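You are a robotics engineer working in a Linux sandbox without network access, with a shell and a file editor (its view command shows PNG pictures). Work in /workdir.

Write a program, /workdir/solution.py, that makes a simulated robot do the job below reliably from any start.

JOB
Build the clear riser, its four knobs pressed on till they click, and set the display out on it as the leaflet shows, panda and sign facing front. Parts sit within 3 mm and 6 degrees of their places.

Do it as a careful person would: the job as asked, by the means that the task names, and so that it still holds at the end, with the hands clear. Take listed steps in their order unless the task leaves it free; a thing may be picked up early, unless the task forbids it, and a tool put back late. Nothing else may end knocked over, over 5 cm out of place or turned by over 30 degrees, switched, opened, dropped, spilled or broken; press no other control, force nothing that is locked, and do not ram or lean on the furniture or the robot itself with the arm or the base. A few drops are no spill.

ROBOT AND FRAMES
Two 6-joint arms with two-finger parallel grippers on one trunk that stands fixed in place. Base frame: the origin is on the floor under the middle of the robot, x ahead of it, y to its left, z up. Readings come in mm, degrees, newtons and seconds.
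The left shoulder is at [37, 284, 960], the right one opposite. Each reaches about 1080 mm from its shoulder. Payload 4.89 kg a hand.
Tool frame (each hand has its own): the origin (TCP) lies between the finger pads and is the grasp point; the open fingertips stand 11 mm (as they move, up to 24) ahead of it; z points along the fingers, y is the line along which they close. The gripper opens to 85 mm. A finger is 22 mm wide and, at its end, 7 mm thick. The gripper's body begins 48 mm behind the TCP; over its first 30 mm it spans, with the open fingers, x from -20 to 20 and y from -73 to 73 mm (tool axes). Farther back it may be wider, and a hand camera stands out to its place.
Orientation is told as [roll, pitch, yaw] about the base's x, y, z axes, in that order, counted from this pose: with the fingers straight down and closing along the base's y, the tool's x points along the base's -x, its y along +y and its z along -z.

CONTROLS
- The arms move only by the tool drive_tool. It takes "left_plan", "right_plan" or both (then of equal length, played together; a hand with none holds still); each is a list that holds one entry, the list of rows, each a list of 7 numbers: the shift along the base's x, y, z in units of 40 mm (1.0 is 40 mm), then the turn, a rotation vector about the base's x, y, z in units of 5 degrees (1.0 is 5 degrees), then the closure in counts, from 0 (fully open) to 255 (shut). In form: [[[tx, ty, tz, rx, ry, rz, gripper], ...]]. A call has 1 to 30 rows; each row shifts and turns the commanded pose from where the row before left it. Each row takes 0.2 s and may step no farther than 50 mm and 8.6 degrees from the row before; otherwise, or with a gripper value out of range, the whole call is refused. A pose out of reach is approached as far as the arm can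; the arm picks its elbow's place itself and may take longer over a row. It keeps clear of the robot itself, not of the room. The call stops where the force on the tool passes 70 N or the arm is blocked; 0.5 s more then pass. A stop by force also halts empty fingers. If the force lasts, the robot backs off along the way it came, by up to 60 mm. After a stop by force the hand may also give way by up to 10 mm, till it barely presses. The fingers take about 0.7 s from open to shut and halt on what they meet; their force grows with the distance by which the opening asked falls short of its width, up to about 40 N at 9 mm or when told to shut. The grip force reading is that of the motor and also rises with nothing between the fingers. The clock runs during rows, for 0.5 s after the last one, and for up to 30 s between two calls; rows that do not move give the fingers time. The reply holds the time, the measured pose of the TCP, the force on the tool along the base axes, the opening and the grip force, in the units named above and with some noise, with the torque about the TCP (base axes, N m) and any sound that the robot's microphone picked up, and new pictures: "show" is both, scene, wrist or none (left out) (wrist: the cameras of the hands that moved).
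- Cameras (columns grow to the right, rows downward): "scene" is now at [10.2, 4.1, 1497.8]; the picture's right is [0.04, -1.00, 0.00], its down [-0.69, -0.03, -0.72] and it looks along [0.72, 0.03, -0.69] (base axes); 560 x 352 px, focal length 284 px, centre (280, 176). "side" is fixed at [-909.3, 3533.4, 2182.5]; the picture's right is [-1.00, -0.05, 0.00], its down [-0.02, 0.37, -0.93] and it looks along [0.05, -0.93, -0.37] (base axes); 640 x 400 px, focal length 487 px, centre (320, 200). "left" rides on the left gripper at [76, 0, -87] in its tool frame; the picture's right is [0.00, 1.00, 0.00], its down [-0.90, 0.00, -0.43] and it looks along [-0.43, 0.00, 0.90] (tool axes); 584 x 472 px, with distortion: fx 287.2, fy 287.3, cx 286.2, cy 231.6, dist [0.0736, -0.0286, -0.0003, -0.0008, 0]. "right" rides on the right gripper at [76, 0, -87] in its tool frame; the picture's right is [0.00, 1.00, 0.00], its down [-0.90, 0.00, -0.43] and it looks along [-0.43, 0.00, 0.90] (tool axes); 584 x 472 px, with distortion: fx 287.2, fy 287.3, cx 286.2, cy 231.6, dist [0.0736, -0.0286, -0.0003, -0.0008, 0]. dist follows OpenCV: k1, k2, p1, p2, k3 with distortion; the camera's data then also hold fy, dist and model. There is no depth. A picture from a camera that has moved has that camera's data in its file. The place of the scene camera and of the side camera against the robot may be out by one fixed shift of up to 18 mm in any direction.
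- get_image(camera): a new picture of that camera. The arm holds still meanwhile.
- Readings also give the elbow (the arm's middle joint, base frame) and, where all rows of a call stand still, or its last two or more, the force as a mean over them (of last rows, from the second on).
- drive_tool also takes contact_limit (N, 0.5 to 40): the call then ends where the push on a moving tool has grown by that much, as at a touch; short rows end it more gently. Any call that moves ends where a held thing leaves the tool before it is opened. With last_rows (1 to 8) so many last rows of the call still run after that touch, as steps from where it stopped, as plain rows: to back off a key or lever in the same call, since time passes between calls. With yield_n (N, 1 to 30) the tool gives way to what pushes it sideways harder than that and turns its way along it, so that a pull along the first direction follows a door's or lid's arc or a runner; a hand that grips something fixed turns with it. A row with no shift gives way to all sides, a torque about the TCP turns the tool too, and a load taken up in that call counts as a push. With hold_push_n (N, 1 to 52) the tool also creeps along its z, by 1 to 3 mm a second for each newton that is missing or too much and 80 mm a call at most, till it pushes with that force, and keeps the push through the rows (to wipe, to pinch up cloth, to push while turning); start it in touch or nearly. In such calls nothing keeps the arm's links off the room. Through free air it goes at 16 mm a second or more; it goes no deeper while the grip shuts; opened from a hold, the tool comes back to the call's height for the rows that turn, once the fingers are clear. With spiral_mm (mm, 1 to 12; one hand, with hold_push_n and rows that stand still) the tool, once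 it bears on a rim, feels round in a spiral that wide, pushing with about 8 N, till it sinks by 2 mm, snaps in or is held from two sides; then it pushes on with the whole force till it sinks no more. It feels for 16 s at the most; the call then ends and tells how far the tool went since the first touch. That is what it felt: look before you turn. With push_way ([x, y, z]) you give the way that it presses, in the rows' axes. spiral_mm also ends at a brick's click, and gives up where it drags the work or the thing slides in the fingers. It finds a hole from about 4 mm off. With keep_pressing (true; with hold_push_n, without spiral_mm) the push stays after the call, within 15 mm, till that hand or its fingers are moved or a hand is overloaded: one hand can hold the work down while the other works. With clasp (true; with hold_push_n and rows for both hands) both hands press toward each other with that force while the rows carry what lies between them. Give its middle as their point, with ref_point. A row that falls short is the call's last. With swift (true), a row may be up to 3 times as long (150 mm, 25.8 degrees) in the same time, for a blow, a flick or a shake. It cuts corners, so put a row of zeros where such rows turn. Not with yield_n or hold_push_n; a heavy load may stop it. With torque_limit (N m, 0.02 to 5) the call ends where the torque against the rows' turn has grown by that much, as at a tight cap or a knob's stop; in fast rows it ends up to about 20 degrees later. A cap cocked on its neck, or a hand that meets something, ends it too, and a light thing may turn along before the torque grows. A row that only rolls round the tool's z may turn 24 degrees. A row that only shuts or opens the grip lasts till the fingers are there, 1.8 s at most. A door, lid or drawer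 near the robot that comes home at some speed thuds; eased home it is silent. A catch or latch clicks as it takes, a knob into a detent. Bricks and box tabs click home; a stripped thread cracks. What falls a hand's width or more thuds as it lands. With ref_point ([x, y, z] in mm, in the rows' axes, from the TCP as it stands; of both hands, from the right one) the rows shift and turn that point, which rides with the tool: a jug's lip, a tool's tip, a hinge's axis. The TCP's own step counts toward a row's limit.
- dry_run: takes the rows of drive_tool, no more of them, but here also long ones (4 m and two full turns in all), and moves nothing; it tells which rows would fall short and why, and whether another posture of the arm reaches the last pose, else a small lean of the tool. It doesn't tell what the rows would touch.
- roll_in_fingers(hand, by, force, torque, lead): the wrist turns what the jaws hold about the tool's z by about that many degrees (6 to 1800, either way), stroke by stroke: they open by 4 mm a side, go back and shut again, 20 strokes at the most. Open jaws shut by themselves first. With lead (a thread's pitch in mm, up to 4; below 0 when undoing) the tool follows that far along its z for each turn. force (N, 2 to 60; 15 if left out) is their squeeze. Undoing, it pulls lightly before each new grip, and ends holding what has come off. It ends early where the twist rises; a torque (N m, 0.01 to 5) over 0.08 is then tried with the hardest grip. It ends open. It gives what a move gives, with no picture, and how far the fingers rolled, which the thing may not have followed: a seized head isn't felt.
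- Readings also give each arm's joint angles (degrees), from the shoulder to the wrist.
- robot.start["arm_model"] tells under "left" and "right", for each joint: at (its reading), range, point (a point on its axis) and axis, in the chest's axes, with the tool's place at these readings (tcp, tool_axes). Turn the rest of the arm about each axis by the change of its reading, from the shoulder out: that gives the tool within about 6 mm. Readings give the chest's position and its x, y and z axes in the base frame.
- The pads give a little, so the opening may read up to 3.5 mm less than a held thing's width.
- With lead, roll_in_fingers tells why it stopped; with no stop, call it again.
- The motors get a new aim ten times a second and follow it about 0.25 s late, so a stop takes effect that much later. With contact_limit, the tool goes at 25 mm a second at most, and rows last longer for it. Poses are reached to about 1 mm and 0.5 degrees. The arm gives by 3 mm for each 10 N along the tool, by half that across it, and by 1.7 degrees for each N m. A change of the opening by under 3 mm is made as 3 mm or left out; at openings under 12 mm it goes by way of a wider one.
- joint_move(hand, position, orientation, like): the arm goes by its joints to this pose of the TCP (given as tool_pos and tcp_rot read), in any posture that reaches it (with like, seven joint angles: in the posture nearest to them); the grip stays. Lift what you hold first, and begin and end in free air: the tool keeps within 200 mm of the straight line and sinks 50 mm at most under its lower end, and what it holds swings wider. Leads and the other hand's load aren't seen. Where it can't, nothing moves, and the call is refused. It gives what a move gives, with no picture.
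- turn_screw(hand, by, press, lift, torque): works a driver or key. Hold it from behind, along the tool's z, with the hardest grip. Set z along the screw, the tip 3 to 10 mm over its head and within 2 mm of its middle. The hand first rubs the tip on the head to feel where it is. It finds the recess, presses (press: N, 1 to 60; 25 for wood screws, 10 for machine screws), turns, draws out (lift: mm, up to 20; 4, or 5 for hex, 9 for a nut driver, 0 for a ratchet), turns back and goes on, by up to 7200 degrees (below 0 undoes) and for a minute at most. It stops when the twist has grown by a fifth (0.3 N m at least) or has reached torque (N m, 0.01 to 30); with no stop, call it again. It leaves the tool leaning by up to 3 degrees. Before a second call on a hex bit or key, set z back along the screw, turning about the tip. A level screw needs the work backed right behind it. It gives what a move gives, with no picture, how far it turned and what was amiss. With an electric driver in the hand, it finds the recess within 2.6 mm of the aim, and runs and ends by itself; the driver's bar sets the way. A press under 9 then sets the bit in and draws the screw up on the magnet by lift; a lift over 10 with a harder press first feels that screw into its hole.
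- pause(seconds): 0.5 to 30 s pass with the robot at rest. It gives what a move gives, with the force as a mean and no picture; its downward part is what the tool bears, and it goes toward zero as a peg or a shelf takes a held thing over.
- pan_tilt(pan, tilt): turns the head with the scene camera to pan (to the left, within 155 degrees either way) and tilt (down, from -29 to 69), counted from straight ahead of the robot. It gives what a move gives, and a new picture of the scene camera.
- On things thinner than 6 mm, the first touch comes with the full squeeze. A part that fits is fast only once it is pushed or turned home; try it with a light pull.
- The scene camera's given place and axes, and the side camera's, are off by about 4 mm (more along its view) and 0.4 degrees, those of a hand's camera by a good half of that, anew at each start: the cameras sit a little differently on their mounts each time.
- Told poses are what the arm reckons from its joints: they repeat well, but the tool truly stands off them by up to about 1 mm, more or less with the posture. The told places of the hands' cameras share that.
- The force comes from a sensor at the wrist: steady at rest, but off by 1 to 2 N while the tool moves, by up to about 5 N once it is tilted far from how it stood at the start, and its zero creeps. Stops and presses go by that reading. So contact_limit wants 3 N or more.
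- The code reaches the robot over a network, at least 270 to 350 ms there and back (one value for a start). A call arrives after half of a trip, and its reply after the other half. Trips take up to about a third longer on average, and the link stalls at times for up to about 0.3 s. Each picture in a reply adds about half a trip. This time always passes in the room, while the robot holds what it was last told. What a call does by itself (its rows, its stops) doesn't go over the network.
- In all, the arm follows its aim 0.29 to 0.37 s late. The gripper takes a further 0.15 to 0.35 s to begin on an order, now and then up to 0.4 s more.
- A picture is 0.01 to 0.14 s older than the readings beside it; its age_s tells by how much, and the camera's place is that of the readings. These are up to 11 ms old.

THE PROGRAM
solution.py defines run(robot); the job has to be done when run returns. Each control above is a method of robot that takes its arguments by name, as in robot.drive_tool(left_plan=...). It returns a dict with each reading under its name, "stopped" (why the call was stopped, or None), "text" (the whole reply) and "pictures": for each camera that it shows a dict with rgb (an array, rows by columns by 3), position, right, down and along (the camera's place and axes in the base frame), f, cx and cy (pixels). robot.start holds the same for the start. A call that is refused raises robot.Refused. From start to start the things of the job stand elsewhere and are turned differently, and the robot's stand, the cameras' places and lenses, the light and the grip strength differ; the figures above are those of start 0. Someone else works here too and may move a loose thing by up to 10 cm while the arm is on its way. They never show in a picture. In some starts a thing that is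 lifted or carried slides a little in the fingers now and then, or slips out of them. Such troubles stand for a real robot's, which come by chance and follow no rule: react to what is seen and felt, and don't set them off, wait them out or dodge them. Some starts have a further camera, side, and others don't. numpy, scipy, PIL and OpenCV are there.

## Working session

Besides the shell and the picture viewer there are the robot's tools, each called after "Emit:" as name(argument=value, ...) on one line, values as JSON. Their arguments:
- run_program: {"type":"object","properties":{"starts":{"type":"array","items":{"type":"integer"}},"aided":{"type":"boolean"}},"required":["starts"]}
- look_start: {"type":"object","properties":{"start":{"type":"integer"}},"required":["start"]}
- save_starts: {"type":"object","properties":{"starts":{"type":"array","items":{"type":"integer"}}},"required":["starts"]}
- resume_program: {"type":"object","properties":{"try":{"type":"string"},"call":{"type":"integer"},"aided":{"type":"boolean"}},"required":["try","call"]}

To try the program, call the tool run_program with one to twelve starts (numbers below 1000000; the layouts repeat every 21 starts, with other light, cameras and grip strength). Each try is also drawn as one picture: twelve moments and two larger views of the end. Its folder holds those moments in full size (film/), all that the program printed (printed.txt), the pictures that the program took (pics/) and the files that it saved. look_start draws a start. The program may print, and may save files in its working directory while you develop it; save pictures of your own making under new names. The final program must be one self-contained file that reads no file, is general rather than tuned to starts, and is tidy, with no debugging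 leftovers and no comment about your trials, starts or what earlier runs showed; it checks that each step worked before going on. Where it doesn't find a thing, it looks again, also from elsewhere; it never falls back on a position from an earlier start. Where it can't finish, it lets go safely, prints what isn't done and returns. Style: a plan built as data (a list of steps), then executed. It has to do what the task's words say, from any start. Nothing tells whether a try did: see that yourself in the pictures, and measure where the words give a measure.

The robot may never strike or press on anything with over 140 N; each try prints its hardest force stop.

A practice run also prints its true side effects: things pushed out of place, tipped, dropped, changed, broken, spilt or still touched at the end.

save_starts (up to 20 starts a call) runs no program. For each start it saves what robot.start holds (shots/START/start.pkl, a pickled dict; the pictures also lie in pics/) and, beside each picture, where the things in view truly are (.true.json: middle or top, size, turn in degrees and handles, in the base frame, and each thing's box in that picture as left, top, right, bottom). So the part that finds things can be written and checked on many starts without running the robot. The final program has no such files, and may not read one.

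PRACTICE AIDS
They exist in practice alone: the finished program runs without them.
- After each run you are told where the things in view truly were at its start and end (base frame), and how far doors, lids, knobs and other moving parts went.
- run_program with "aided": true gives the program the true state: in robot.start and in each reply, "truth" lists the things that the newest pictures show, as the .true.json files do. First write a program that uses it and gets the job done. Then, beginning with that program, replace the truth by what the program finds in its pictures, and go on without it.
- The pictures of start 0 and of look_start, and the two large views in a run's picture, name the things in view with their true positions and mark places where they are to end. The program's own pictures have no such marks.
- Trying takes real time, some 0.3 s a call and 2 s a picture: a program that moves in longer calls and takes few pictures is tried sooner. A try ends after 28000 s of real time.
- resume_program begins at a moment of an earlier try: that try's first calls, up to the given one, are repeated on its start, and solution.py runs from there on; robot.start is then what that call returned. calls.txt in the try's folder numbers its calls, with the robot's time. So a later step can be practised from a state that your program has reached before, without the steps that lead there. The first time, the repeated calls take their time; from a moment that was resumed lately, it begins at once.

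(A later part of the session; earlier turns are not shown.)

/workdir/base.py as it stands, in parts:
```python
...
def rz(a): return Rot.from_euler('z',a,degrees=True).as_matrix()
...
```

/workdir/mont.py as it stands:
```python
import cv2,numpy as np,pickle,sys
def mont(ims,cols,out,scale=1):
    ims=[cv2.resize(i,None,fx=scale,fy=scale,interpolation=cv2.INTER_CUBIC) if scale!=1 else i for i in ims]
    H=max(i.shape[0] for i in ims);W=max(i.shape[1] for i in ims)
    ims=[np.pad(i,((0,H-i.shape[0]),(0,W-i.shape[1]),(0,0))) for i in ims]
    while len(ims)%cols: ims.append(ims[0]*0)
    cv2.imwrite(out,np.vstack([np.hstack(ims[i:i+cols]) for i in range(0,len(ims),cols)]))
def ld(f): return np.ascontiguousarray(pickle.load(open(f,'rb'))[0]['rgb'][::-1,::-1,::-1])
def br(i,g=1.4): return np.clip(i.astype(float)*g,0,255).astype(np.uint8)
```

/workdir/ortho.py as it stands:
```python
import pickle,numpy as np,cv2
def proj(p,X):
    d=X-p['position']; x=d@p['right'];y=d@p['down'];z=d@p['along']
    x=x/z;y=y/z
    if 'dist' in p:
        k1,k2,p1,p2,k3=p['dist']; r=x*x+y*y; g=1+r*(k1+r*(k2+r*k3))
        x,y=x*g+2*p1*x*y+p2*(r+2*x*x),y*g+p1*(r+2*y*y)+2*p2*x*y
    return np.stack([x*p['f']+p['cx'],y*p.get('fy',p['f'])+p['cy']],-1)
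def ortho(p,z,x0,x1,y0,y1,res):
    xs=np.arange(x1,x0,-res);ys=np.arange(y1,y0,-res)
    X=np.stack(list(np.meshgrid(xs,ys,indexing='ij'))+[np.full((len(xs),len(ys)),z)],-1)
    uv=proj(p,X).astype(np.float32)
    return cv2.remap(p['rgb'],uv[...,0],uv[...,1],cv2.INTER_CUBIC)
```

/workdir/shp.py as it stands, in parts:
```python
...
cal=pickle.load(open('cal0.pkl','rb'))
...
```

Emit:
run_program(starts=[22,24,25,26,27,28,29,31,32,33,35,36], aided=true)

```text
start 22: the program ran to its end; ended at 17 s after 12 calls; force stops 0; side effects: none; picture: runs/007_start22/film.png
truly, at the start (base frame, mm): riser plinth middle [876.0, 28.0, 756.0], turned -90.0 degrees; riser post middle [939.0, 476.0, 801.0], turned -90.0 degrees; riser post middle [938.0, 428.0, 801.0], turned -90.0 degrees; riser post middle [938.0, 380.0, 801.0], turned -90.0 degrees; riser post middle [938.0, 332.0, 801.0], turned -90.0 degrees; clear riser deck middle [689.0, 27.0, 755.0], turned -93.0 degrees; small cocoa tub middle [920.0, -256.0, 784.0], turned -78.0 degrees; small cocoa tub middle [816.0, -359.0, 784.0], turned 62.0 degrees; panda ornament middle [674.0, -205.0, 780.0], turned -101.0 degrees; oblong sweet dish middle [816.0, -251.0, 750.0], turned -90.0 degrees; foil truffle middle [628.0, -301.0, 750.0], turned -73.0 degrees; foil truffle middle [983.0, -298.0, 750.0], turned -39.0 degrees; foil truffle middle [724.0, -460.0, 750.0], turned -142.0 degrees; roast sample tin middle [747.0, 532.0, 771.0], turned -28.0 degrees; roast sample tin middle [765.0, 286.0, 771.0], turned 31.0 degrees; roast sample tin middle [848.0, 566.0, 771.0], turned 125.0 degrees
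truly, at the end (base frame, mm): riser plinth middle [876.0, 28.0, 756.0], turned -90.0 degrees; riser post middle [939.0, 476.0, 801.0], turned -90.0 degrees; riser post middle [938.0, 428.0, 801.0], turned -90.0 degrees; riser post middle [938.0, 380.0, 801.0], turned -90.0 degrees; riser post middle [938.0, 332.0, 801.0], turned -90.0 degrees; clear riser deck middle [689.0, 27.0, 755.0], turned -93.0 degrees; small cocoa tub middle [920.0, -256.0, 784.0], turned -78.0 degrees; small cocoa tub middle [816.0, -359.0, 784.0], turned 62.0 degrees; panda ornament middle [674.0, -205.0, 780.0], turned -101.0 degrees; oblong sweet dish middle [816.0, -251.0, 750.0], turned -90.0 degrees; foil truffle middle [628.0, -301.0, 750.0], turned -73.0 degrees; foil truffle middle [983.0, -298.0, 750.0], turned -39.0 degrees; foil truffle middle [724.0, -460.0, 750.0], turned -142.0 degrees; roast sample tin middle [747.0, 532.0, 771.0], turned -28.0 degrees; roast sample tin middle [765.0, 286.0, 771.0], turned 31.0 degrees; roast sample tin middle [848.0, 566.0, 771.0], turned 125.0 degrees

start 24: the program ran to its end; ended at 15 s after 12 calls; force stops 0; side effects: none; picture: runs/007_start24/film.png
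truly, at the start (base frame, mm): riser plinth middle [879.0, -38.0, 756.0], turned -87.0 degrees; riser post middle [910.0, 384.0, 801.0], turned -84.0 degrees; riser post middle [915.0, 337.0, 801.0], turned -84.0 degrees; riser post middle [920.0, 289.0, 801.0], turned -84.0 degrees; riser post middle [926.0, 241.0, 801.0], turned -84.0 degrees; clear riser deck middle [690.0, -38.0, 755.0], turned -90.0 degrees; small cocoa tub middle [1060.0, -174.0, 784.0], turned 88.0 degrees; small cocoa tub middle [933.0, -379.0, 784.0], turned 168.0 degrees; panda ornament middle [742.0, -440.0, 780.0], turned -159.0 degrees; oblong sweet dish middle [846.0, -344.0, 750.0], turned -179.0 degrees; foil truffle middle [810.0, -425.0, 750.0], turned -88.0 degrees; foil truffle middle [1017.0, -425.0, 750.0], turned 54.0 degrees; foil truffle middle [673.0, -436.0, 750.0], turned -13.0 degrees; roast sample tin middle [703.0, 196.0, 771.0], turned 15.0 degrees; roast sample tin middle [707.0, 340.0, 771.0], turned 28.0 degrees; roast sample tin middle [995.0, 249.0, 771.0], turned 15.0 degrees
truly, at the end (base frame, mm): riser plinth middle [879.0, -38.0, 756.0], turned -87.0 degrees; riser post middle [910.0, 384.0, 801.0], turned -84.0 degrees; riser post middle [915.0, 337.0, 801.0], turned -84.0 degrees; riser post middle [920.0, 289.0, 801.0], turned -84.0 degrees; riser post middle [926.0, 241.0, 801.0], turned -84.0 degrees; clear riser deck middle [690.0, -38.0, 755.0], turned -90.0 degrees; small cocoa tub middle [1060.0, -174.0, 784.0], turned 88.0 degrees; small cocoa tub middle [933.0, -379.0, 784.0], turned 168.0 degrees; panda ornament middle [742.0, -440.0, 780.0], turned -159.0 degrees; oblong sweet dish middle [846.0, -344.0, 750.0], turned -179.0 degrees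; foil truffle middle [810.0, -425.0, 750.0], turned -88.0 degrees; foil truffle middle [1017.0, -425.0, 750.0], turned 54.0 degrees; foil truffle middle [673.0, -436.0, 750.0], turned -13.0 degrees; roast sample tin middle [703.0, 196.0, 771.0], turned 15.0 degrees; roast sample tin middle [707.0, 340.0, 771.0], turned 28.0 degrees; roast sample tin middle [995.0, 249.0, 771.0], turned 15.0 degrees

start 25: the program ran to its end; ended at 17 s after 12 calls; force stops 0; side effects: none; picture: runs/007_start25/film.png
truly, at the start (base frame, mm): riser plinth middle [884.0, 151.0, 756.0], turned -85.0 degrees; riser post middle [947.0, 544.0, 801.0], turned -88.0 degrees; riser post middle [949.0, 496.0, 801.0], turned -88.0 degrees; riser post middle [950.0, 448.0, 801.0], turned -88.0 degrees; riser post middle [952.0, 400.0, 801.0], turned -88.0 degrees; clear riser deck middle [683.0, 71.0, 755.0], turned -92.0 degrees; small cocoa tub middle [972.0, -314.0, 784.0], turned 75.0 degrees; small cocoa tub middle [801.0, -259.0, 784.0], turned 12.0 degrees; panda ornament middle [717.0, -374.0, 780.0], turned -178.0 degrees; oblong sweet dish middle [852.0, -119.0, 750.0], turned 84.0 degrees; foil truffle middle [1003.0, -121.0, 750.0], turned 87.0 degrees; foil truffle middle [715.0, -293.0, 750.0], turned -11.0 degrees; foil truffle middle [730.0, -238.0, 750.0], turned -97.0 degrees; roast sample tin middle [952.0, 662.0, 771.0], turned 32.0 degrees; roast sample tin middle [730.0, 471.0, 771.0], turned 39.0 degrees; roast sample tin middle [800.0, 601.0, 771.0], turned -165.0 degrees
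truly, at the end (base frame, mm): riser plinth middle [884.0, 151.0, 756.0], turned -85.0 degrees; riser post middle [947.0, 544.0, 801.0], turned -88.0 degrees; riser post middle [949.0, 496.0, 801.0], turned -88.0 degrees; riser post middle [950.0, 448.0, 801.0], turned -88.0 degrees; riser post middle [952.0, 400.0, 801.0], turned -88.0 degrees; clear riser deck middle [683.0, 71.0, 755.0], turned -92.0 degrees; small cocoa tub middle [972.0, -314.0, 784.0], turned 75.0 degrees; small cocoa tub middle [801.0, -259.0, 784.0], turned 12.0 degrees; panda ornament middle [717.0, -374.0, 780.0], turned -178.0 degrees; oblong sweet dish middle [852.0, -119.0, 750.0], turned 84.0 degrees; foil truffle middle [1003.0, -121.0, 750.0], turned 87.0 degrees; foil truffle middle [715.0, -293.0, 750.0], turned -11.0 degrees; foil truffle middle [730.0, -238.0, 750.0], turned -97.0 degrees; roast sample tin middle [952.0, 662.0, 771.0], turned 32.0 degrees; roast sample tin middle [730.0, 471.0, 771.0], turned 39.0 degrees; roast sample tin middle [800.0, 601.0, 771.0], turned -165.0 degrees

start 26: the program ran to its end; ended at 14 s after 12 calls; force stops 0; side effects: none; picture: runs/007_start26/film.png
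truly, at the start (base frame, mm): riser plinth middle [873.0, -53.0, 756.0], turned -88.0 degrees; riser post middle [926.0, 346.0, 801.0], turned -94.0 degrees; riser post middle [923.0, 298.0, 801.0], turned -94.0 degrees; riser post middle [920.0, 251.0, 801.0], turned -94.0 degrees; riser post middle [917.0, 203.0, 801.0], turned -94.0 degrees; clear riser deck middle [685.0, -33.0, 755.0], turned -89.0 degrees; small cocoa tub middle [977.0, -318.0, 784.0], turned 6.0 degrees; small cocoa tub middle [677.0, -525.0, 784.0], turned -95.0 degrees; panda ornament middle [833.0, -313.0, 780.0], turned 145.0 degrees; oblong sweet dish middle [946.0, -425.0, 750.0], turned -15.0 degrees; foil truffle middle [1023.0, -213.0, 750.0], turned 121.0 degrees; foil truffle middle [693.0, -262.0, 750.0], turned 57.0 degrees; foil truffle middle [875.0, -454.0, 750.0], turned -3.0 degrees; roast sample tin middle [763.0, 355.0, 771.0], turned 117.0 degrees; roast sample tin middle [697.0, 335.0, 771.0], turned -49.0 degrees; roast sample tin middle [1003.0, 240.0, 771.0], turned -119.0 degrees
truly, at the end (base frame, mm): riser plinth middle [873.0, -53.0, 756.0], turned -88.0 degrees; riser post middle [926.0, 346.0, 801.0], turned -94.0 degrees; riser post middle [923.0, 298.0, 801.0], turned -94.0 degrees; riser post middle [920.0, 251.0, 801.0], turned -94.0 degrees; riser post middle [917.0, 203.0, 801.0], turned -94.0 degrees; clear riser deck middle [685.0, -33.0, 755.0], turned -89.0 degrees; small cocoa tub middle [977.0, -318.0, 784.0], turned 6.0 degrees; small cocoa tub middle [677.0, -525.0, 784.0], turned -95.0 degrees; panda ornament middle [833.0, -313.0, 780.0], turned 145.0 degrees; oblong sweet dish middle [946.0, -425.0, 750.0], turned -15.0 degrees;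 foil truffle middle [1023.0, -213.0, 750.0], turned 121.0 degrees; foil truffle middle [693.0, -262.0, 750.0], turned 57.0 degrees; foil truffle middle [875.0, -454.0, 750.0], turned -3.0 degrees; roast sample tin middle [763.0, 355.0, 771.0], turned 117.0 degrees; roast sample tin middle [697.0, 335.0, 771.0], turned -49.0 degrees; roast sample tin middle [1003.0, 240.0, 771.0], turned -119.0 degrees

start 27: the program ran to its end; ended at 15 s after 12 calls; force stops 0; side effects: none; picture: runs/007_start27/film.png
truly, at the start (base frame, mm): riser plinth middle [885.0, -33.0, 756.0], turned -87.0 degrees; riser post middle [930.0, 358.0, 801.0], turned -88.0 degrees; riser post middle [931.0, 310.0, 801.0], turned -88.0 degrees; riser post middle [933.0, 262.0, 801.0], turned -88.0 degrees; riser post middle [934.0, 214.0, 801.0], turned -88.0 degrees; clear riser deck middle [672.0, -51.0, 755.0], turned -89.0 degrees; small cocoa tub middle [841.0, -503.0, 784.0], turned 95.0 degrees; small cocoa tub middle [850.0, -406.0, 784.0], turned -45.0 degrees; panda ornament middle [813.0, -301.0, 780.0], turned -164.0 degrees; oblong sweet dish middle [958.0, -344.0, 750.0], turned -30.0 degrees; foil truffle middle [699.0, -500.0, 750.0], turned 53.0 degrees; foil truffle middle [731.0, -312.0, 750.0], turned -170.0 degrees; foil truffle middle [777.0, -383.0, 750.0], turned 49.0 degrees; roast sample tin middle [737.0, 444.0, 771.0], turned -21.0 degrees; roast sample tin middle [761.0, 272.0, 771.0], turned 4.0 degrees; roast sample tin middle [680.0, 369.0, 771.0], turned 160.0 degrees
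truly, at the end (base frame, mm): riser plinth middle [885.0, -33.0, 756.0], turned -87.0 degrees; riser post middle [930.0, 358.0, 801.0], turned -88.0 degrees; riser post middle [931.0, 310.0, 801.0], turned -88.0 degrees; riser post middle [933.0, 262.0, 801.0], turned -88.0 degrees; riser post middle [934.0, 214.0, 801.0], turned -88.0 degrees; clear riser deck middle [672.0, -51.0, 755.0], turned -89.0 degrees; small cocoa tub middle [841.0, -503.0, 784.0], turned 95.0 degrees; small cocoa tub middle [850.0, -406.0, 784.0], turned -45.0 degrees; panda ornament middle [813.0, -301.0, 780.0], turned -164.0 degrees; oblong sweet dish middle [958.0, -344.0, 750.0], turned -30.0 degrees; foil truffle middle [731.0, -312.0, 750.0], turned -170.0 degrees; foil truffle middle [777.0, -383.0, 750.0], turned 49.0 degrees; roast sample tin middle [737.0, 444.0, 771.0], turned -21.0 degrees; roast sample tin middle [761.0, 272.0, 771.0], turned 4.0 degrees; roast sample tin middle [680.0, 369.0, 771.0], turned 160.0 degrees; cocoa sign middle [702.0, -420.0, 776.0], turned -87.0 degrees

start 28: the program ran to its end; ended at 17 s after 12 calls; force stops 0; side effects: none; picture: runs/007_start28/film.png
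truly, at the start (base frame, mm): riser plinth middle [865.0, -21.0, 756.0], turned -91.0 degrees; riser post middle [902.0, 451.0, 801.0], turned -87.0 degrees; riser post middle [904.0, 403.0, 801.0], turned -87.0 degrees; riser post middle [907.0, 355.0, 801.0], turned -87.0 degrees; riser post middle [909.0, 307.0, 801.0], turned -87.0 degrees; clear riser deck middle [678.0, 46.0, 755.0], turned -94.0 degrees; small cocoa tub middle [788.0, -397.0, 784.0], turned -48.0 degrees; small cocoa tub middle [656.0, -419.0, 784.0], turned -171.0 degrees; panda ornament middle [871.0, -351.0, 780.0], turned 104.0 degrees; oblong sweet dish middle [1058.0, -297.0, 750.0], turned 175.0 degrees; foil truffle middle [943.0, -277.0, 750.0], turned -143.0 degrees; foil truffle middle [1013.0, -386.0, 750.0], turned -180.0 degrees; foil truffle middle [912.0, -417.0, 750.0], turned -93.0 degrees; roast sample tin middle [694.0, 343.0, 771.0], turned 82.0 degrees; roast sample tin middle [696.0, 276.0, 771.0], turned -31.0 degrees; roast sample tin middle [807.0, 493.0, 771.0], turned -12.0 degrees
truly, at the end (base frame, mm): riser plinth middle [865.0, -21.0, 756.0], turned -91.0 degrees; riser post middle [902.0, 451.0, 801.0], turned -87.0 degrees; riser post middle [904.0, 403.0, 801.0], turned -87.0 degrees; riser post middle [907.0, 355.0, 801.0], turned -87.0 degrees; riser post middle [909.0, 307.0, 801.0], turned -87.0 degrees; clear riser deck middle [678.0, 46.0, 755.0], turned -94.0 degrees; small cocoa tub middle [788.0, -397.0, 784.0], turned -48.0 degrees; small cocoa tub middle [656.0, -419.0, 784.0], turned -171.0 degrees; panda ornament middle [871.0, -351.0, 780.0], turned 104.0 degrees; oblong sweet dish middle [1058.0, -297.0, 750.0], turned 175.0 degrees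; foil truffle middle [943.0, -277.0, 750.0], turned -143.0 degrees; foil truffle middle [1013.0, -386.0, 750.0], turned -180.0 degrees; foil truffle middle [912.0, -417.0, 750.0], turned -93.0 degrees; roast sample tin middle [694.0, 343.0, 771.0], turned 82.0 degrees; roast sample tin middle [696.0, 276.0, 771.0], turned -31.0 degrees; roast sample tin middle [807.0, 493.0, 771.0], turned -12.0 degrees

start 29: the program ran to its end; ended at 16 s after 12 calls; force stops 0; side effects: none; picture: runs/007_start29/film.png
truly, at the start (base frame, mm): riser plinth middle [863.0, 42.0, 756.0], turned -91.0 degrees; riser post middle [970.0, 463.0, 801.0], turned -107.0 degrees; riser post middle [956.0, 417.0, 801.0], turned -107.0 degrees; riser post middle [943.0, 371.0, 801.0], turned -107.0 degrees; riser post middle [929.0, 325.0, 801.0], turned -107.0 degrees; clear riser deck middle [679.0, 57.0, 755.0], turned -89.0 degrees; small cocoa tub middle [898.0, -401.0, 784.0], turned 128.0 degrees; small cocoa tub middle [796.0, -336.0, 784.0], turned 56.0 degrees; panda ornament middle [684.0, -173.0, 780.0], turned 160.0 degrees; oblong sweet dish middle [903.0, -241.0, 750.0], turned -82.0 degrees; foil truffle middle [802.0, -417.0, 750.0], turned -132.0 degrees; foil truffle middle [651.0, -275.0, 750.0], turned -36.0 degrees; foil truffle middle [842.0, -480.0, 750.0], turned 173.0 degrees; roast sample tin middle [773.0, 342.0, 771.0], turned -169.0 degrees; roast sample tin middle [858.0, 456.0, 771.0], turned -63.0 degrees; roast sample tin middle [697.0, 459.0, 771.0], turned 175.0 degrees
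truly, at the end (base frame, mm): riser plinth middle [863.0, 42.0, 756.0], turned -91.0 degrees; riser post middle [970.0, 463.0, 801.0], turned -107.0 degrees; riser post middle [956.0, 417.0, 801.0], turned -107.0 degrees; riser post middle [943.0, 371.0, 801.0], turned -107.0 degrees; riser post middle [929.0, 325.0, 801.0], turned -107.0 degrees; clear riser deck middle [679.0, 57.0, 755.0], turned -89.0 degrees; small cocoa tub middle [898.0, -401.0, 784.0], turned 128.0 degrees; small cocoa tub middle [796.0, -336.0, 784.0], turned 56.0 degrees; panda ornament middle [684.0, -173.0, 780.0], turned 160.0 degrees; oblong sweet dish middle [903.0, -241.0, 750.0], turned -82.0 degrees; foil truffle middle [802.0, -417.0, 750.0], turned -132.0 degrees; foil truffle middle [651.0, -275.0, 750.0], turned -36.0 degrees; foil truffle middle [842.0, -480.0, 750.0], turned 173.0 degrees; roast sample tin middle [773.0, 342.0, 771.0], turned -169.0 degrees; roast sample tin middle [858.0, 456.0, 771.0], turned -63.0 degrees; roast sample tin middle [697.0, 459.0, 771.0], turned 175.0 degrees

start 31: the program ran to its end; ended at 16 s after 12 calls; force stops 0; side effects: none; picture: runs/007_start31/film.png
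truly, at the start (base frame, mm): riser plinth middle [879.0, -82.0, 756.0], turned -88.0 degrees; riser post middle [926.0, 342.0, 801.0], turned -90.0 degrees; riser post middle [926.0, 294.0, 801.0], turned -90.0 degrees; riser post middle [926.0, 246.0, 801.0], turned -90.0 degrees; riser post middle [926.0, 198.0, 801.0], turned -90.0 degrees; clear riser deck middle [679.0, -59.0, 755.0], turned -94.0 degrees; small cocoa tub middle [659.0, -306.0, 784.0], turned 81.0 degrees; small cocoa tub middle [929.0, -352.0, 784.0], turned 166.0 degrees; panda ornament middle [995.0, -522.0, 780.0], turned 15.0 degrees; oblong sweet dish middle [770.0, -337.0, 750.0], turned -99.0 degrees; foil truffle middle [924.0, -545.0, 750.0], turned -28.0 degrees; foil truffle middle [1087.0, -240.0, 750.0], turned -71.0 degrees; foil truffle middle [686.0, -568.0, 750.0], turned -59.0 degrees; roast sample tin middle [733.0, 294.0, 771.0], turned -134.0 degrees; roast sample tin middle [848.0, 405.0, 771.0], turned -91.0 degrees; roast sample tin middle [1002.0, 276.0, 771.0], turned -15.0 degrees
truly, at the end (base frame, mm): riser plinth middle [879.0, -82.0, 756.0], turned -88.0 degrees; riser post middle [926.0, 342.0, 801.0], turned -90.0 degrees; riser post middle [926.0, 294.0, 801.0], turned -90.0 degrees; riser post middle [926.0, 246.0, 801.0], turned -90.0 degrees; riser post middle [926.0, 198.0, 801.0], turned -90.0 degrees; clear riser deck middle [679.0, -59.0, 755.0], turned -94.0 degrees; small cocoa tub middle [659.0, -306.0, 784.0], turned 81.0 degrees; small cocoa tub middle [929.0, -352.0, 784.0], turned 166.0 degrees; panda ornament middle [995.0, -522.0, 780.0], turned 15.0 degrees; oblong sweet dish middle [770.0, -337.0, 750.0], turned -99.0 degrees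; foil truffle middle [924.0, -545.0, 750.0], turned -28.0 degrees; foil truffle middle [1087.0, -240.0, 750.0], turned -71.0 degrees; roast sample tin middle [733.0, 294.0, 771.0], turned -134.0 degrees; roast sample tin middle [848.0, 405.0, 771.0], turned -91.0 degrees; roast sample tin middle [1002.0, 276.0, 771.0], turned -15.0 degrees; cocoa sign middle [762.0, -446.0, 776.0], turned -92.0 degrees

start 32: the program ran to its end; ended at 18 s after 12 calls; force stops 0; side effects: none; picture: runs/007_start32/film.png
truly, at the start (base frame, mm): riser plinth middle [902.0, 46.0, 756.0], turned -84.0 degrees; riser post middle [973.0, 454.0, 801.0], turned -107.0 degrees; riser post middle [959.0, 408.0, 801.0], turned -107.0 degrees; riser post middle [945.0, 362.0, 801.0], turned -107.0 degrees; riser post middle [931.0, 317.0, 801.0], turned -107.0 degrees; clear riser deck middle [683.0, 16.0, 755.0], turned -91.0 degrees; small cocoa tub middle [1014.0, -379.0, 784.0], turned 84.0 degrees; small cocoa tub middle [858.0, -400.0, 784.0], turned 72.0 degrees; panda ornament middle [641.0, -237.0, 780.0], turned 44.0 degrees; oblong sweet dish middle [828.0, -221.0, 750.0], turned 86.0 degrees; foil truffle middle [654.0, -432.0, 750.0], turned 106.0 degrees; foil truffle middle [1060.0, -166.0, 750.0], turned 11.0 degrees; foil truffle middle [907.0, -325.0, 750.0], turned 112.0 degrees; roast sample tin middle [652.0, 303.0, 771.0], turned -32.0 degrees; roast sample tin middle [776.0, 437.0, 771.0], turned -52.0 degrees; roast sample tin middle [779.0, 338.0, 771.0], turned 149.0 degrees
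truly, at the end (base frame, mm): riser plinth middle [902.0, 46.0, 756.0], turned -84.0 degrees; riser post middle [973.0, 454.0, 801.0], turned -107.0 degrees; riser post middle [959.0, 408.0, 801.0], turned -107.0 degrees; riser post middle [945.0, 362.0, 801.0], turned -107.0 degrees; riser post middle [931.0, 317.0, 801.0], turned -107.0 degrees; clear riser deck middle [683.0, 16.0, 755.0], turned -91.0 degrees; small cocoa tub middle [1014.0, -379.0, 784.0], turned 84.0 degrees; small cocoa tub middle [858.0, -400.0, 784.0], turned 72.0 degrees; panda ornament middle [641.0, -237.0, 780.0], turned 44.0 degrees; oblong sweet dish middle [828.0, -221.0, 750.0], turned 86.0 degrees; foil truffle middle [654.0, -432.0, 750.0], turned 106.0 degrees; foil truffle middle [1060.0, -166.0, 750.0], turned 11.0 degrees; foil truffle middle [907.0, -325.0, 750.0], turned 112.0 degrees; roast sample tin middle [652.0, 303.0, 771.0], turned -32.0 degrees; roast sample tin middle [776.0, 437.0, 771.0], turned -52.0 degrees; roast sample tin middle [779.0, 338.0, 771.0], turned 149.0 degrees

start 33: the program ran to its end; ended at 16 s after 12 calls; force stops 0; side effects: none; picture: runs/007_start33/film.png
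truly, at the start (base frame, mm): riser plinth middle [899.0, 6.0, 756.0], turned -84.0 degrees; riser post middle [978.0, 448.0, 801.0], turned -117.0 degrees; riser post middle [956.0, 406.0, 801.0], turned -117.0 degrees; riser post middle [934.0, 363.0, 801.0], turned -117.0 degrees; riser post middle [912.0, 320.0, 801.0], turned -117.0 degrees; clear riser deck middle [684.0, 4.0, 755.0], turned -86.0 degrees; small cocoa tub middle [924.0, -241.0, 784.0], turned -80.0 degrees; small cocoa tub middle [745.0, -460.0, 784.0], turned 82.0 degrees; panda ornament middle [660.0, -250.0, 780.0], turned -177.0 degrees; oblong sweet dish middle [840.0, -370.0, 750.0], turned -171.0 degrees; foil truffle middle [1047.0, -221.0, 750.0], turned 85.0 degrees; foil truffle middle [622.0, -331.0, 750.0], turned 33.0 degrees; foil truffle middle [961.0, -365.0, 750.0], turned 94.0 degrees; roast sample tin middle [689.0, 517.0, 771.0], turned -92.0 degrees; roast sample tin middle [636.0, 395.0, 771.0], turned -30.0 degrees; roast sample tin middle [731.0, 243.0, 771.0], turned -105.0 degrees
truly, at the end (base frame, mm): riser plinth middle [899.0, 6.0, 756.0], turned -84.0 degrees; riser post middle [978.0, 448.0, 801.0], turned -117.0 degrees; riser post middle [956.0, 406.0, 801.0], turned -117.0 degrees; riser post middle [934.0, 363.0, 801.0], turned -117.0 degrees; riser post middle [912.0, 320.0, 801.0], turned -117.0 degrees; clear riser deck middle [684.0, 4.0, 755.0], turned -86.0 degrees; small cocoa tub middle [924.0, -241.0, 784.0], turned -80.0 degrees; small cocoa tub middle [745.0, -460.0, 784.0], turned 82.0 degrees; panda ornament middle [660.0, -250.0, 780.0], turned -177.0 degrees; oblong sweet dish middle [840.0, -370.0, 750.0], turned -171.0 degrees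; foil truffle middle [1047.0, -221.0, 750.0], turned 85.0 degrees; foil truffle middle [622.0, -331.0, 750.0], turned 33.0 degrees; foil truffle middle [961.0, -365.0, 750.0], turned 94.0 degrees; roast sample tin middle [689.0, 517.0, 771.0], turned -92.0 degrees; roast sample tin middle [636.0, 395.0, 771.0], turned -30.0 degrees; roast sample tin middle [731.0, 243.0, 771.0], turned -105.0 degrees

start 35: the program ran to its end; ended at 16 s after 12 calls; force stops 0; side effects: none; picture: runs/007_start35/film.png
truly, at the start (base frame, mm): riser plinth middle [864.0, 37.0, 756.0], turned -89.0 degrees; riser post middle [942.0, 489.0, 801.0], turned -87.0 degrees; riser post middle [944.0, 441.0, 801.0], turned -87.0 degrees; riser post middle [947.0, 393.0, 801.0], turned -87.0 degrees; riser post middle [950.0, 346.0, 801.0], turned -87.0 degrees; clear riser deck middle [682.0, 41.0, 755.0], turned -94.0 degrees; small cocoa tub middle [1092.0, -207.0, 784.0], turned 73.0 degrees; small cocoa tub middle [883.0, -325.0, 784.0], turned 129.0 degrees; panda ornament middle [963.0, -440.0, 780.0], turned -172.0 degrees; oblong sweet dish middle [718.0, -218.0, 750.0], turned -84.0 degrees; foil truffle middle [907.0, -198.0, 750.0], turned 55.0 degrees; foil truffle middle [758.0, -366.0, 750.0], turned 70.0 degrees; foil truffle middle [1039.0, -336.0, 750.0], turned 180.0 degrees; roast sample tin middle [783.0, 536.0, 771.0], turned 44.0 degrees; roast sample tin middle [746.0, 451.0, 771.0], turned 39.0 degrees; roast sample tin middle [752.0, 365.0, 771.0], turned -37.0 degrees
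truly, at the end (base frame, mm): riser plinth middle [864.0, 37.0, 756.0], turned -89.0 degrees; riser post middle [942.0, 489.0, 801.0], turned -87.0 degrees; riser post middle [944.0, 441.0, 801.0], turned -87.0 degrees; riser post middle [947.0, 393.0, 801.0], turned -87.0 degrees; riser post middle [950.0, 346.0, 801.0], turned -87.0 degrees; clear riser deck middle [682.0, 41.0, 755.0], turned -94.0 degrees; small cocoa tub middle [1092.0, -207.0, 784.0], turned 73.0 degrees; small cocoa tub middle [883.0, -325.0, 784.0], turned 129.0 degrees; panda ornament middle [963.0, -440.0, 780.0], turned -172.0 degrees; oblong sweet dish middle [718.0, -218.0, 750.0], turned -84.0 degrees; foil truffle middle [907.0, -198.0, 750.0], turned 55.0 degrees; foil truffle middle [758.0, -366.0, 750.0], turned 70.0 degrees; foil truffle middle [1039.0, -336.0, 750.0], turned 180.0 degrees; roast sample tin middle [783.0, 536.0, 771.0], turned 44.0 degrees; roast sample tin middle [746.0, 451.0, 771.0], turned 39.0 degrees; roast sample tin middle [752.0, 365.0, 771.0], turned -37.0 degrees

start 36: the program ran to its end; ended at 16 s after 12 calls; force stops 0; side effects: none; picture: runs/007_start36/film.png
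truly, at the start (base frame, mm): riser plinth middle [875.0, 36.0, 756.0], turned -90.0 degrees; riser post middle [942.0, 480.0, 801.0], turned -76.0 degrees; riser post middle [954.0, 434.0, 801.0], turned -76.0 degrees; riser post middle [966.0, 387.0, 801.0], turned -76.0 degrees; riser post middle [977.0, 341.0, 801.0], turned -76.0 degrees; clear riser deck middle [687.0, 76.0, 755.0], turned -85.0 degrees; small cocoa tub middle [1053.0, -120.0, 784.0], turned -71.0 degrees; small cocoa tub middle [1010.0, -218.0, 784.0], turned -65.0 degrees; panda ornament middle [832.0, -387.0, 780.0], turned 15.0 degrees; oblong sweet dish middle [699.0, -214.0, 750.0], turned 146.0 degrees; foil truffle middle [911.0, -384.0, 750.0], turned 100.0 degrees; foil truffle middle [916.0, -304.0, 750.0], turned -106.0 degrees; foil truffle middle [710.0, -455.0, 750.0], turned -163.0 degrees; roast sample tin middle [985.0, 269.0, 771.0], turned 3.0 degrees; roast sample tin middle [721.0, 375.0, 771.0], turned -129.0 degrees; roast sample tin middle [732.0, 490.0, 771.0], turned 178.0 degrees
truly, at the end (base frame, mm): riser plinth middle [875.0, 36.0, 756.0], turned -90.0 degrees; riser post middle [942.0, 480.0, 801.0], turned -76.0 degrees; riser post middle [954.0, 434.0, 801.0], turned -76.0 degrees; riser post middle [966.0, 387.0, 801.0], turned -76.0 degrees; riser post middle [977.0, 341.0, 801.0], turned -76.0 degrees; clear riser deck middle [687.0, 76.0, 755.0], turned -85.0 degrees; small cocoa tub middle [1053.0, -120.0, 784.0], turned -71.0 degrees; small cocoa tub middle [1010.0, -218.0, 784.0], turned -65.0 degrees; panda ornament middle [832.0, -387.0, 780.0], turned 15.0 degrees; oblong sweet dish middle [699.0, -214.0, 750.0], turned 146.0 degrees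; foil truffle middle [911.0, -384.0, 750.0], turned 100.0 degrees; foil truffle middle [916.0, -304.0, 750.0], turned -106.0 degrees; foil truffle middle [710.0, -455.0, 750.0], turned -163.0 degrees; roast sample tin middle [985.0, 269.0, 771.0], turned 3.0 degrees; roast sample tin middle [721.0, 375.0, 771.0], turned -129.0 degrees; roast sample tin middle [732.0, 490.0, 771.0], turned 178.0 degrees
```

```bash
cd /workdir && cat > r2.py <<'E'
import glob,pickle,numpy as np,cv2
from ortho import *
from mont import *
ims=[]
for d in sorted(glob.glob('runs/005_start*')+glob.glob('runs/007_start*'),key=lambda d:int(d.split('start')[1])%21):
    O=[];W=[]
    for f in sorted(glob.glob(d+'/s[012]?.pkl')):
        p=pickle.load(open(f,'rb'))[0]
        o=ortho(p,745,550,1250,-680,760,3.6).astype(np.float32)
        q=dict(p); m=np.ones(p['rgb'].shape[:2],np.float32); fm=np.zeros_like(m); fm[250:]=p['rgb'][250:].max(-1)<45; fm=cv2.dilate(fm,np.ones((9,9))); 
        yy,xx=np.mgrid[:472,:584]; q['rgb']=((1-fm)*np.exp(-((xx-290)**2+(yy-130)**2)/100**2)).astype(np.float32)
        W.append(ortho(q,745,550,1250,-680,760,3.6)); O.append(o)
    k=np.argmax(W,0); im=np.take_along_axis(np.array(O),k[None,...,None],0)[0]
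    im=br(im[...,::-1],1.3).copy(); cv2.putText(im,d.split('start')[1],(4,16),0,.6,(0,255,255),2)
    c=lambda x,y:(int((760-y)/3.6),int((1250-x)/3.6))
    cv2.rectangle(im,c(775,210),c(585,-170),(255,0,255),1)
    ims.append(im)
mont(ims,4,'v/a.png')
E
python r2.py
```

```text
(no output)
```

View /workdir/v/a.png

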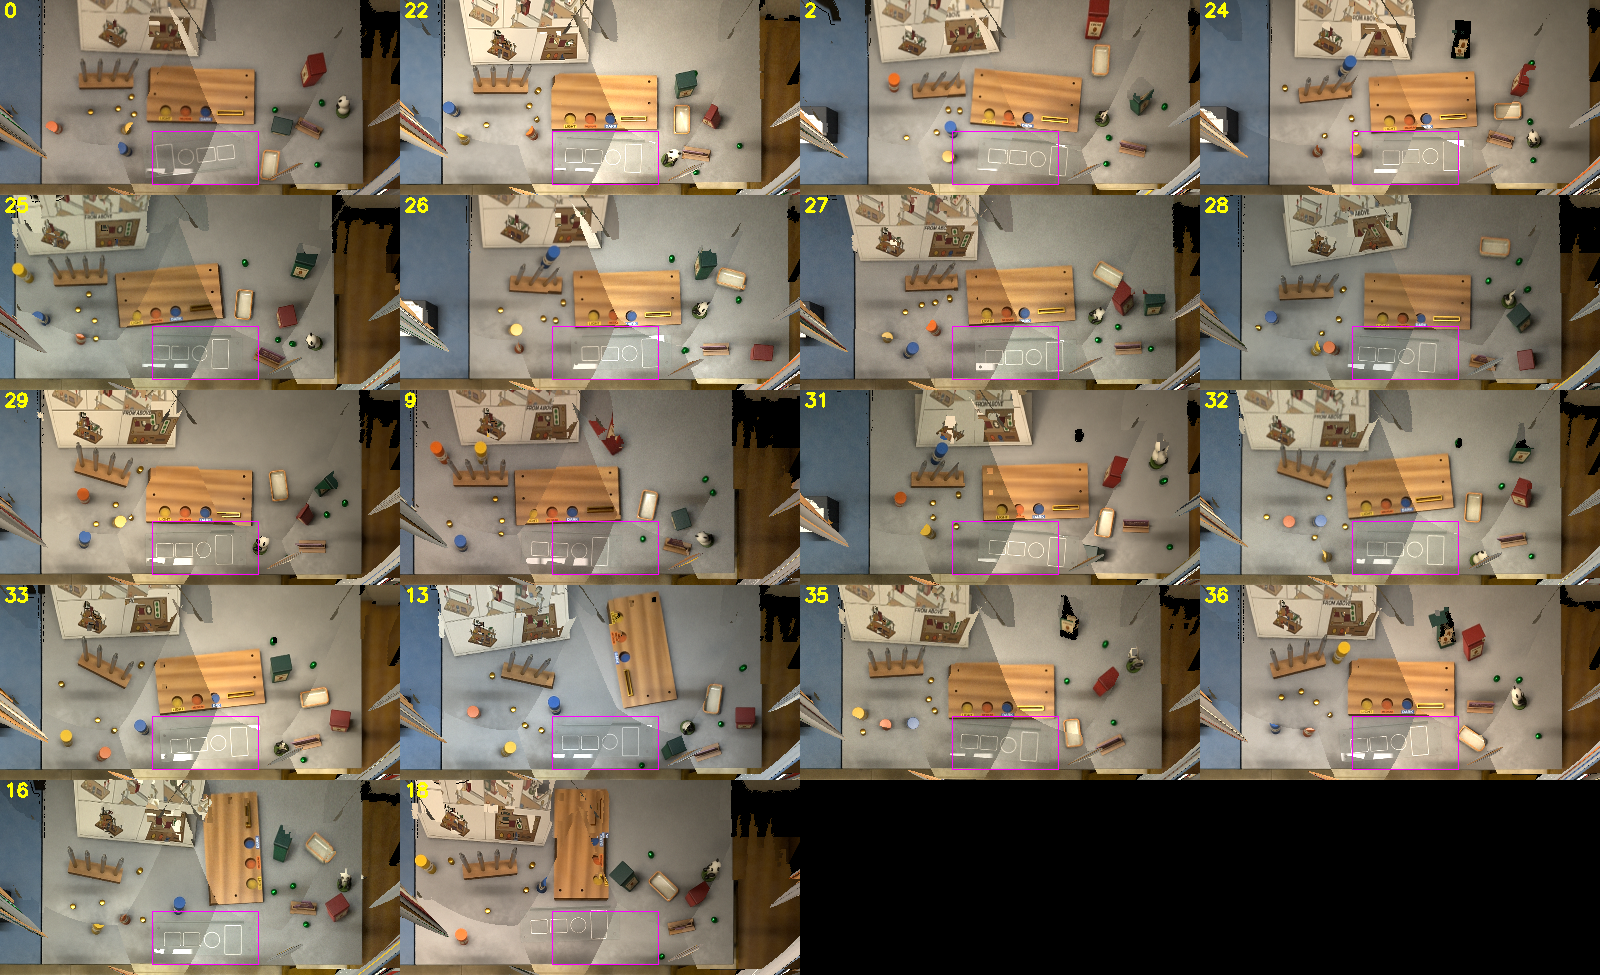

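```bash
cd /workdir
cat > r3.py <<'E'
import glob,pickle,numpy as np,cv2
from ortho import proj
from base import rz
from collections import defaultdict
np.set_printoptions(precision=2,suppress=True,linewidth=200)
S=defaultdict(list)
for d in sorted(glob.glob('runs/005_start*')+glob.glob('runs/007_start*')):
  for h in 'lr':
    V=[pickle.load(open(f,'rb')) for f in sorted(glob.glob(d+f'/s[012]{h}.pkl'))]
    def samp(p,X):
        uv=(proj(p,np.array(X,float))-.5).round().astype(int); ok=(uv[:,0]>2)&(uv[:,0]<580)&(uv[:,1]>2)&(uv[:,1]<275); uv=uv[ok]
        return cv2.GaussianBlur(p['rgb'],(0,0),.8)[uv[:,1],uv[:,0]].astype(float)
    G=np.array([[x,y,740] for x in range(600,1050,10) for y in range(-450,550,10)])
    t=np.vstack([samp(v[0],G) for v in V]); w=np.median(t,0)
    for _ in range(3):
        q=t/w; k=(1-q.min(1)/(q.max(1)+1e-6))<.12; w=np.median(t[k],0)
    print(d[-2:],h,w,np.percentile((t[k]/w).max(1),[1,10,90,99]),end=' | ' if h=='l' else '\n')
    S['table'].append((t/w)[(1-(t/w).min(1)/((t/w).max(1)+1e-6))<.25][::10])
    for p,T,_ in V:
        for o in T:
            n=o['name'].split()[-1]; W=lambda X:np.array(X,float)@rz(o['yaw']).T+[o['centre'][0],o['centre'][1],740]
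            add=lambda k,X:S[k].append(samp(p,W(X))/w)
            g=lambda a,b,z,n=3,c=(0,0):[[c[0]+x,c[1]+y,z] for x in np.linspace(-a,a,n) for y in np.linspace(-b,b,n)]
            if n=='plinth':
                add('wood',g(140,40,20,8,(0,40)))
                for k,x in zip('yob',(-125,-55,15)): add('sock'+k,g(3,3,12,2,(x,-60)))
            if n=='tin':
                c=samp(p,W(g(8,8,61)))/w
                if len(c):
                    m=np.median(c,0); k='b' if m[2]>m[0] else 'y' if m[1]>.72*m[0] else 'o'; S['tintop'+k].append(c); add('tinlow'+k,g(2,2,3,2))
            if n=='tub':
                c=samp(p,W(g(18,14,87)))/w
                if len(c): m=np.median(c,0); k='r' if m[0]>m[1] else 'g'; S['tubtop'+k].append(c); add('tublow'+k,g(10,8,4,2))
            if n=='truffle': add('truffle',g(4,4,10))
            if n=='dish': add('dishin',g(10,30,10)); add('dishrim',[[s*26.5,y,20] for s in(1,-1) for y in(-30,0,30)])
            if n=='panda': add('head',g(5,5,60))
            if n=='sign': add('sign',[[x,0,z] for x in(-35,-20,0,20,35) for z in(30,45,60)])
            if n=='post': add('post',[[0,0,z] for z in(60,80,95)])
for k,c in S.items():
    c=np.vstack(c).astype(np.float32); hsv=cv2.cvtColor(c[None],cv2.COLOR_RGB2HSV)[0]; H=(hsv[:,0]+60)%360-60
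    print('%-8s'%k,len(c),'H',np.percentile(H,[3,10,50,90,97]).round(),'S',np.percentile(hsv[:,1],[3,10,50,90,97]),'V',np.percentile(hsv[:,2],[3,10,50,90,97]))
m=pickle.load(open('shots/0/start.pkl','rb'))['arm_model']['left']; print(m['range'])
E
python r3.py
```

```text
t0 l [110. 102.  92.] [0.65 0.79 1.15 1.27] | t0 r [112. 105.  95.] [0.55 0.74 1.31 1.83]
13 l [120. 125. 125.] [0.69 0.85 1.18 1.27] | 13 r [118. 120. 119.] [0.53 0.7  1.25 1.66]
16 l [125. 125. 114.] [0.72 0.86 1.15 1.33] | 16 r [128. 128. 119.] [0.59 0.77 1.23 1.43]
18 l [125. 115. 104.] [0.61 0.8  1.25 1.34] | 18 r [107. 101.  90.] [0.48 0.68 1.39 1.62]
t2 l [142. 136. 123.] [0.65 0.83 1.12 1.18] | t2 r [133. 124. 109.] [0.56 0.76 1.17 1.75]
t9 l [107.  99.  90.] [0.68 0.81 1.25 1.49] | t9 r [104. 100.  92.] [0.5  0.75 1.32 1.65]
22 l [145. 138. 127.] [0.68 0.86 1.15 1.26] | 22 r [156. 146. 130.] [0.51 0.75 1.34 1.51]
24 l [129. 120. 107.] [0.7  0.88 1.17 1.28] | 24 r [134. 123. 107.] [0.5  0.75 1.21 1.52]
25 l [104. 106.  97.] [0.65 0.79 1.24 1.36] | 25 r [110. 106.  95.] [0.49 0.71 1.26 1.66]
26 l [127. 119. 107.] [0.69 0.87 1.14 1.22] | 26 r [142. 141. 131.] [0.56 0.75 1.17 1.82]
27 l [116. 109.  99.] [0.68 0.84 1.13 1.25] | 27 r [123. 120. 107.] [0.47 0.72 1.34 1.44]
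28 l [103. 104.  97.] [0.67 0.84 1.15 1.29] | 28 r [89. 84. 74.] [0.41 0.73 1.27 1.47]
29 l [135. 126. 110.] [0.67 0.85 1.16 1.33] | 29 r [112. 104.  90.] [0.48 0.74 1.23 1.68]
31 l [107. 104.  91.] [0.65 0.84 1.13 1.19] | 31 r [118. 102.  78.] [0.43 0.63 1.63 2.01]
32 l [118. 115. 106.] [0.65 0.83 1.17 1.24] | 32 r [132. 127. 111.] [0.52 0.74 1.26 1.8 ]
33 l [122. 119. 108.] [0.67 0.86 1.25 1.35] | 33 r [152. 143. 125.] [0.55 0.76 1.22 1.56]
35 l [114. 109.  96.] [0.65 0.81 1.14 1.27] | 35 r [125. 117. 103.] [0.6  0.74 1.25 1.76]
36 l [130. 123. 113.] [0.65 0.82 1.18 1.37] | 36 r [138. 125. 109.] [0.57 0.77 1.29 1.65]
table    15602 H [-37.   0. 140. 245. 276.] S [0.   0.01 0.02 0.07 0.18] V [0.63 0.77 1.01 1.24 1.44]
wood     2577 H [28. 29. 31. 32. 33.] S [0.42 0.48 0.52 0.56 0.58] V [0.92 1.   1.18 1.39 1.49]
socky    274 H [41. 42. 44. 45. 46.] S [0.65 0.67 0.7  0.74 0.76] V [1.07 1.16 1.33 1.52 1.68]
socko    244 H [19. 20. 20. 21. 23.] S [0.63 0.67 0.71 0.76 0.79] V [1.01 1.11 1.29 1.53 1.62]
sockb    230 H [219. 220. 221. 223. 224.] S [0.41 0.52 0.57 0.6  0.63] V [0.76 0.81 0.98 1.22 1.35]
post     217 H [-0. 17. 27. 33. 43.] S [0.02 0.04 0.15 0.29 0.35] V [0.58 0.61 0.66 0.71 0.74]
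dishin   397 H [ 38.  40.  45.  54. 214.] S [0.04 0.07 0.12 0.16 0.23] V [0.98 1.08 1.3  1.59 1.85]
dishrim  263 H [25. 27. 30. 34. 43.] S [0.14 0.24 0.45 0.57 0.61] V [0.66 0.83 1.1  1.39 1.48]
truffle  1083 H [ 37. 124. 132. 140. 144.] S [0.27 0.66 0.88 0.97 1.  ] V [0.24 0.3  0.54 1.12 1.46]
tintopy  523 H [  7.  31.  45.  47. 211.] S [0.01 0.23 0.67 0.82 0.84] V [0.57 0.93 1.58 1.77 1.84]
tinlowy  180 H [32. 36. 41. 44. 45.] S [0.18 0.21 0.41 0.68 0.74] V [0.61 0.65 0.85 1.63 1.76]
tintopo  403 H [15. 17. 23. 25. 29.] S [0.42 0.51 0.78 0.85 0.87] V [0.78 1.31 1.61 1.82 1.99]
tinlowo  184 H [ 15.  17.  25.  39. 110.] S [0.15 0.2  0.36 0.69 0.75] V [0.57 0.67 0.85 1.56 1.7 ]
tintopb  375 H [217. 218. 219. 221. 224.] S [0.27 0.39 0.65 0.69 0.7 ] V [1.03 1.09 1.22 1.38 1.48]
tinlowb  180 H [ 32.  36. 211. 224. 240.] S [0.03 0.07 0.21 0.51 0.55] V [0.46 0.48 0.7  1.16 1.49]
sign     273 H [-44. -36.  -2.  39. 283.] S [0.01 0.11 0.3  0.41 0.54] V [0.35 0.39 0.53 0.94 1.14]
tubtopg  225 H [157. 162. 169. 190. 214.] S [0.1  0.17 0.32 0.44 0.46] V [0.27 0.28 0.42 0.7  1.12]
tublowg  116 H [ 33.  35. 135. 171. 178.] S [0.16 0.22 0.35 0.57 0.62] V [0.19 0.27 0.45 0.85 1.06]
tubtopr  279 H [ -2.   2.   5.  30. 185.] S [0.02 0.34 0.62 0.77 0.8 ] V [0.47 0.55 0.7  1.   1.06]
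tublowr  124 H [-0.  3.  7. 37. 41.] S [0.32 0.36 0.58 0.79 0.83] V [0.35 0.46 0.65 0.93 1.13]
[[-170.0, 170.0], [-95.0, 112.0], [0.0, 0.0], [2.0, 164.0], [-66.0, 273.0], [-170.0, 170.0], [-175.0, 175.0]]
```

```bash
cd /workdir && mkdir -p src && cat > r4.py <<'E'
from shp import *
A=[]
def crop(f,h,X,n=26,k=6):
    v=V(f,h,cal[h]); u=v.proj(np.array(X,float)); 
    return br(cv2.warpAffine(v.p['rgb'][...,::-1],np.array([[-k,0,100+k*u[0]],[0,-k,100+k*u[1]]]),(200,200),flags=cv2.INTER_CUBIC),1.5)
for f in('006_start0/knob0','006_start0/knob1','003_start0/p0','003_start0/p1','005_start0/s1l','005_start0/s2l'): A.append(crop(f'runs/{f}.pkl','left',(859,338,749),k=4))
for f in('006_start0/rack0','006_start0/rack1','006_start0/rack2','006_start0/postg0','005_start0/s1l','005_start0/s2l'): A.append(crop(f'runs/{f}.pkl','left',(956,406,800),k=1.3 if '006' in f else 2))
for f in('006_start0/sign0','006_start0/sign1','006_start0/sign3','006_start0/sign4','005_start0/s1r','005_start0/s2r'): A.append(crop(f'runs/{f}.pkl','right',(791,-346,770),k=1.3 if '006' in f else 2))
for f in('006_start0/dish0','006_start0/dish1','006_start0/dish2','006_start0/dish3','005_start0/s0r','005_start0/s2r'): A.append(crop(f'runs/{f}.pkl','right',(653,-201,750),k=1.3 if '006' in f else 2))
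for f in('006_start0/tub0','006_start0/tub1','006_start0/tub2','006_start0/tub3','005_start0/s0r','005_start0/s2r'): A.append(crop(f'runs/{f}.pkl','right',(789,-239,785),k=1.3 if '006' in f else 2))
A.append(crop('runs/003_start0/p9.pkl','left',(705,303,770),k=1.5));A.append(crop('runs/003_start0/p8.pkl','left',(705,303,770),k=1.5));A.append(crop('runs/006_start0/posth0.pkl','right',(702,120,950),k=1.3));A.append(crop('runs/006_start0/posth1.pkl','right',(702,120,990),k=1.5))
A.append(crop('runs/006_start0/postg2.pkl','left',(702,120,990),k=.7));A.append(crop('runs/006_start0/posti2.pkl','left',(902,203,820),k=1.))
mont(A,6,'v/a.png')
E
python r4.py
```

```text
(no output)
```

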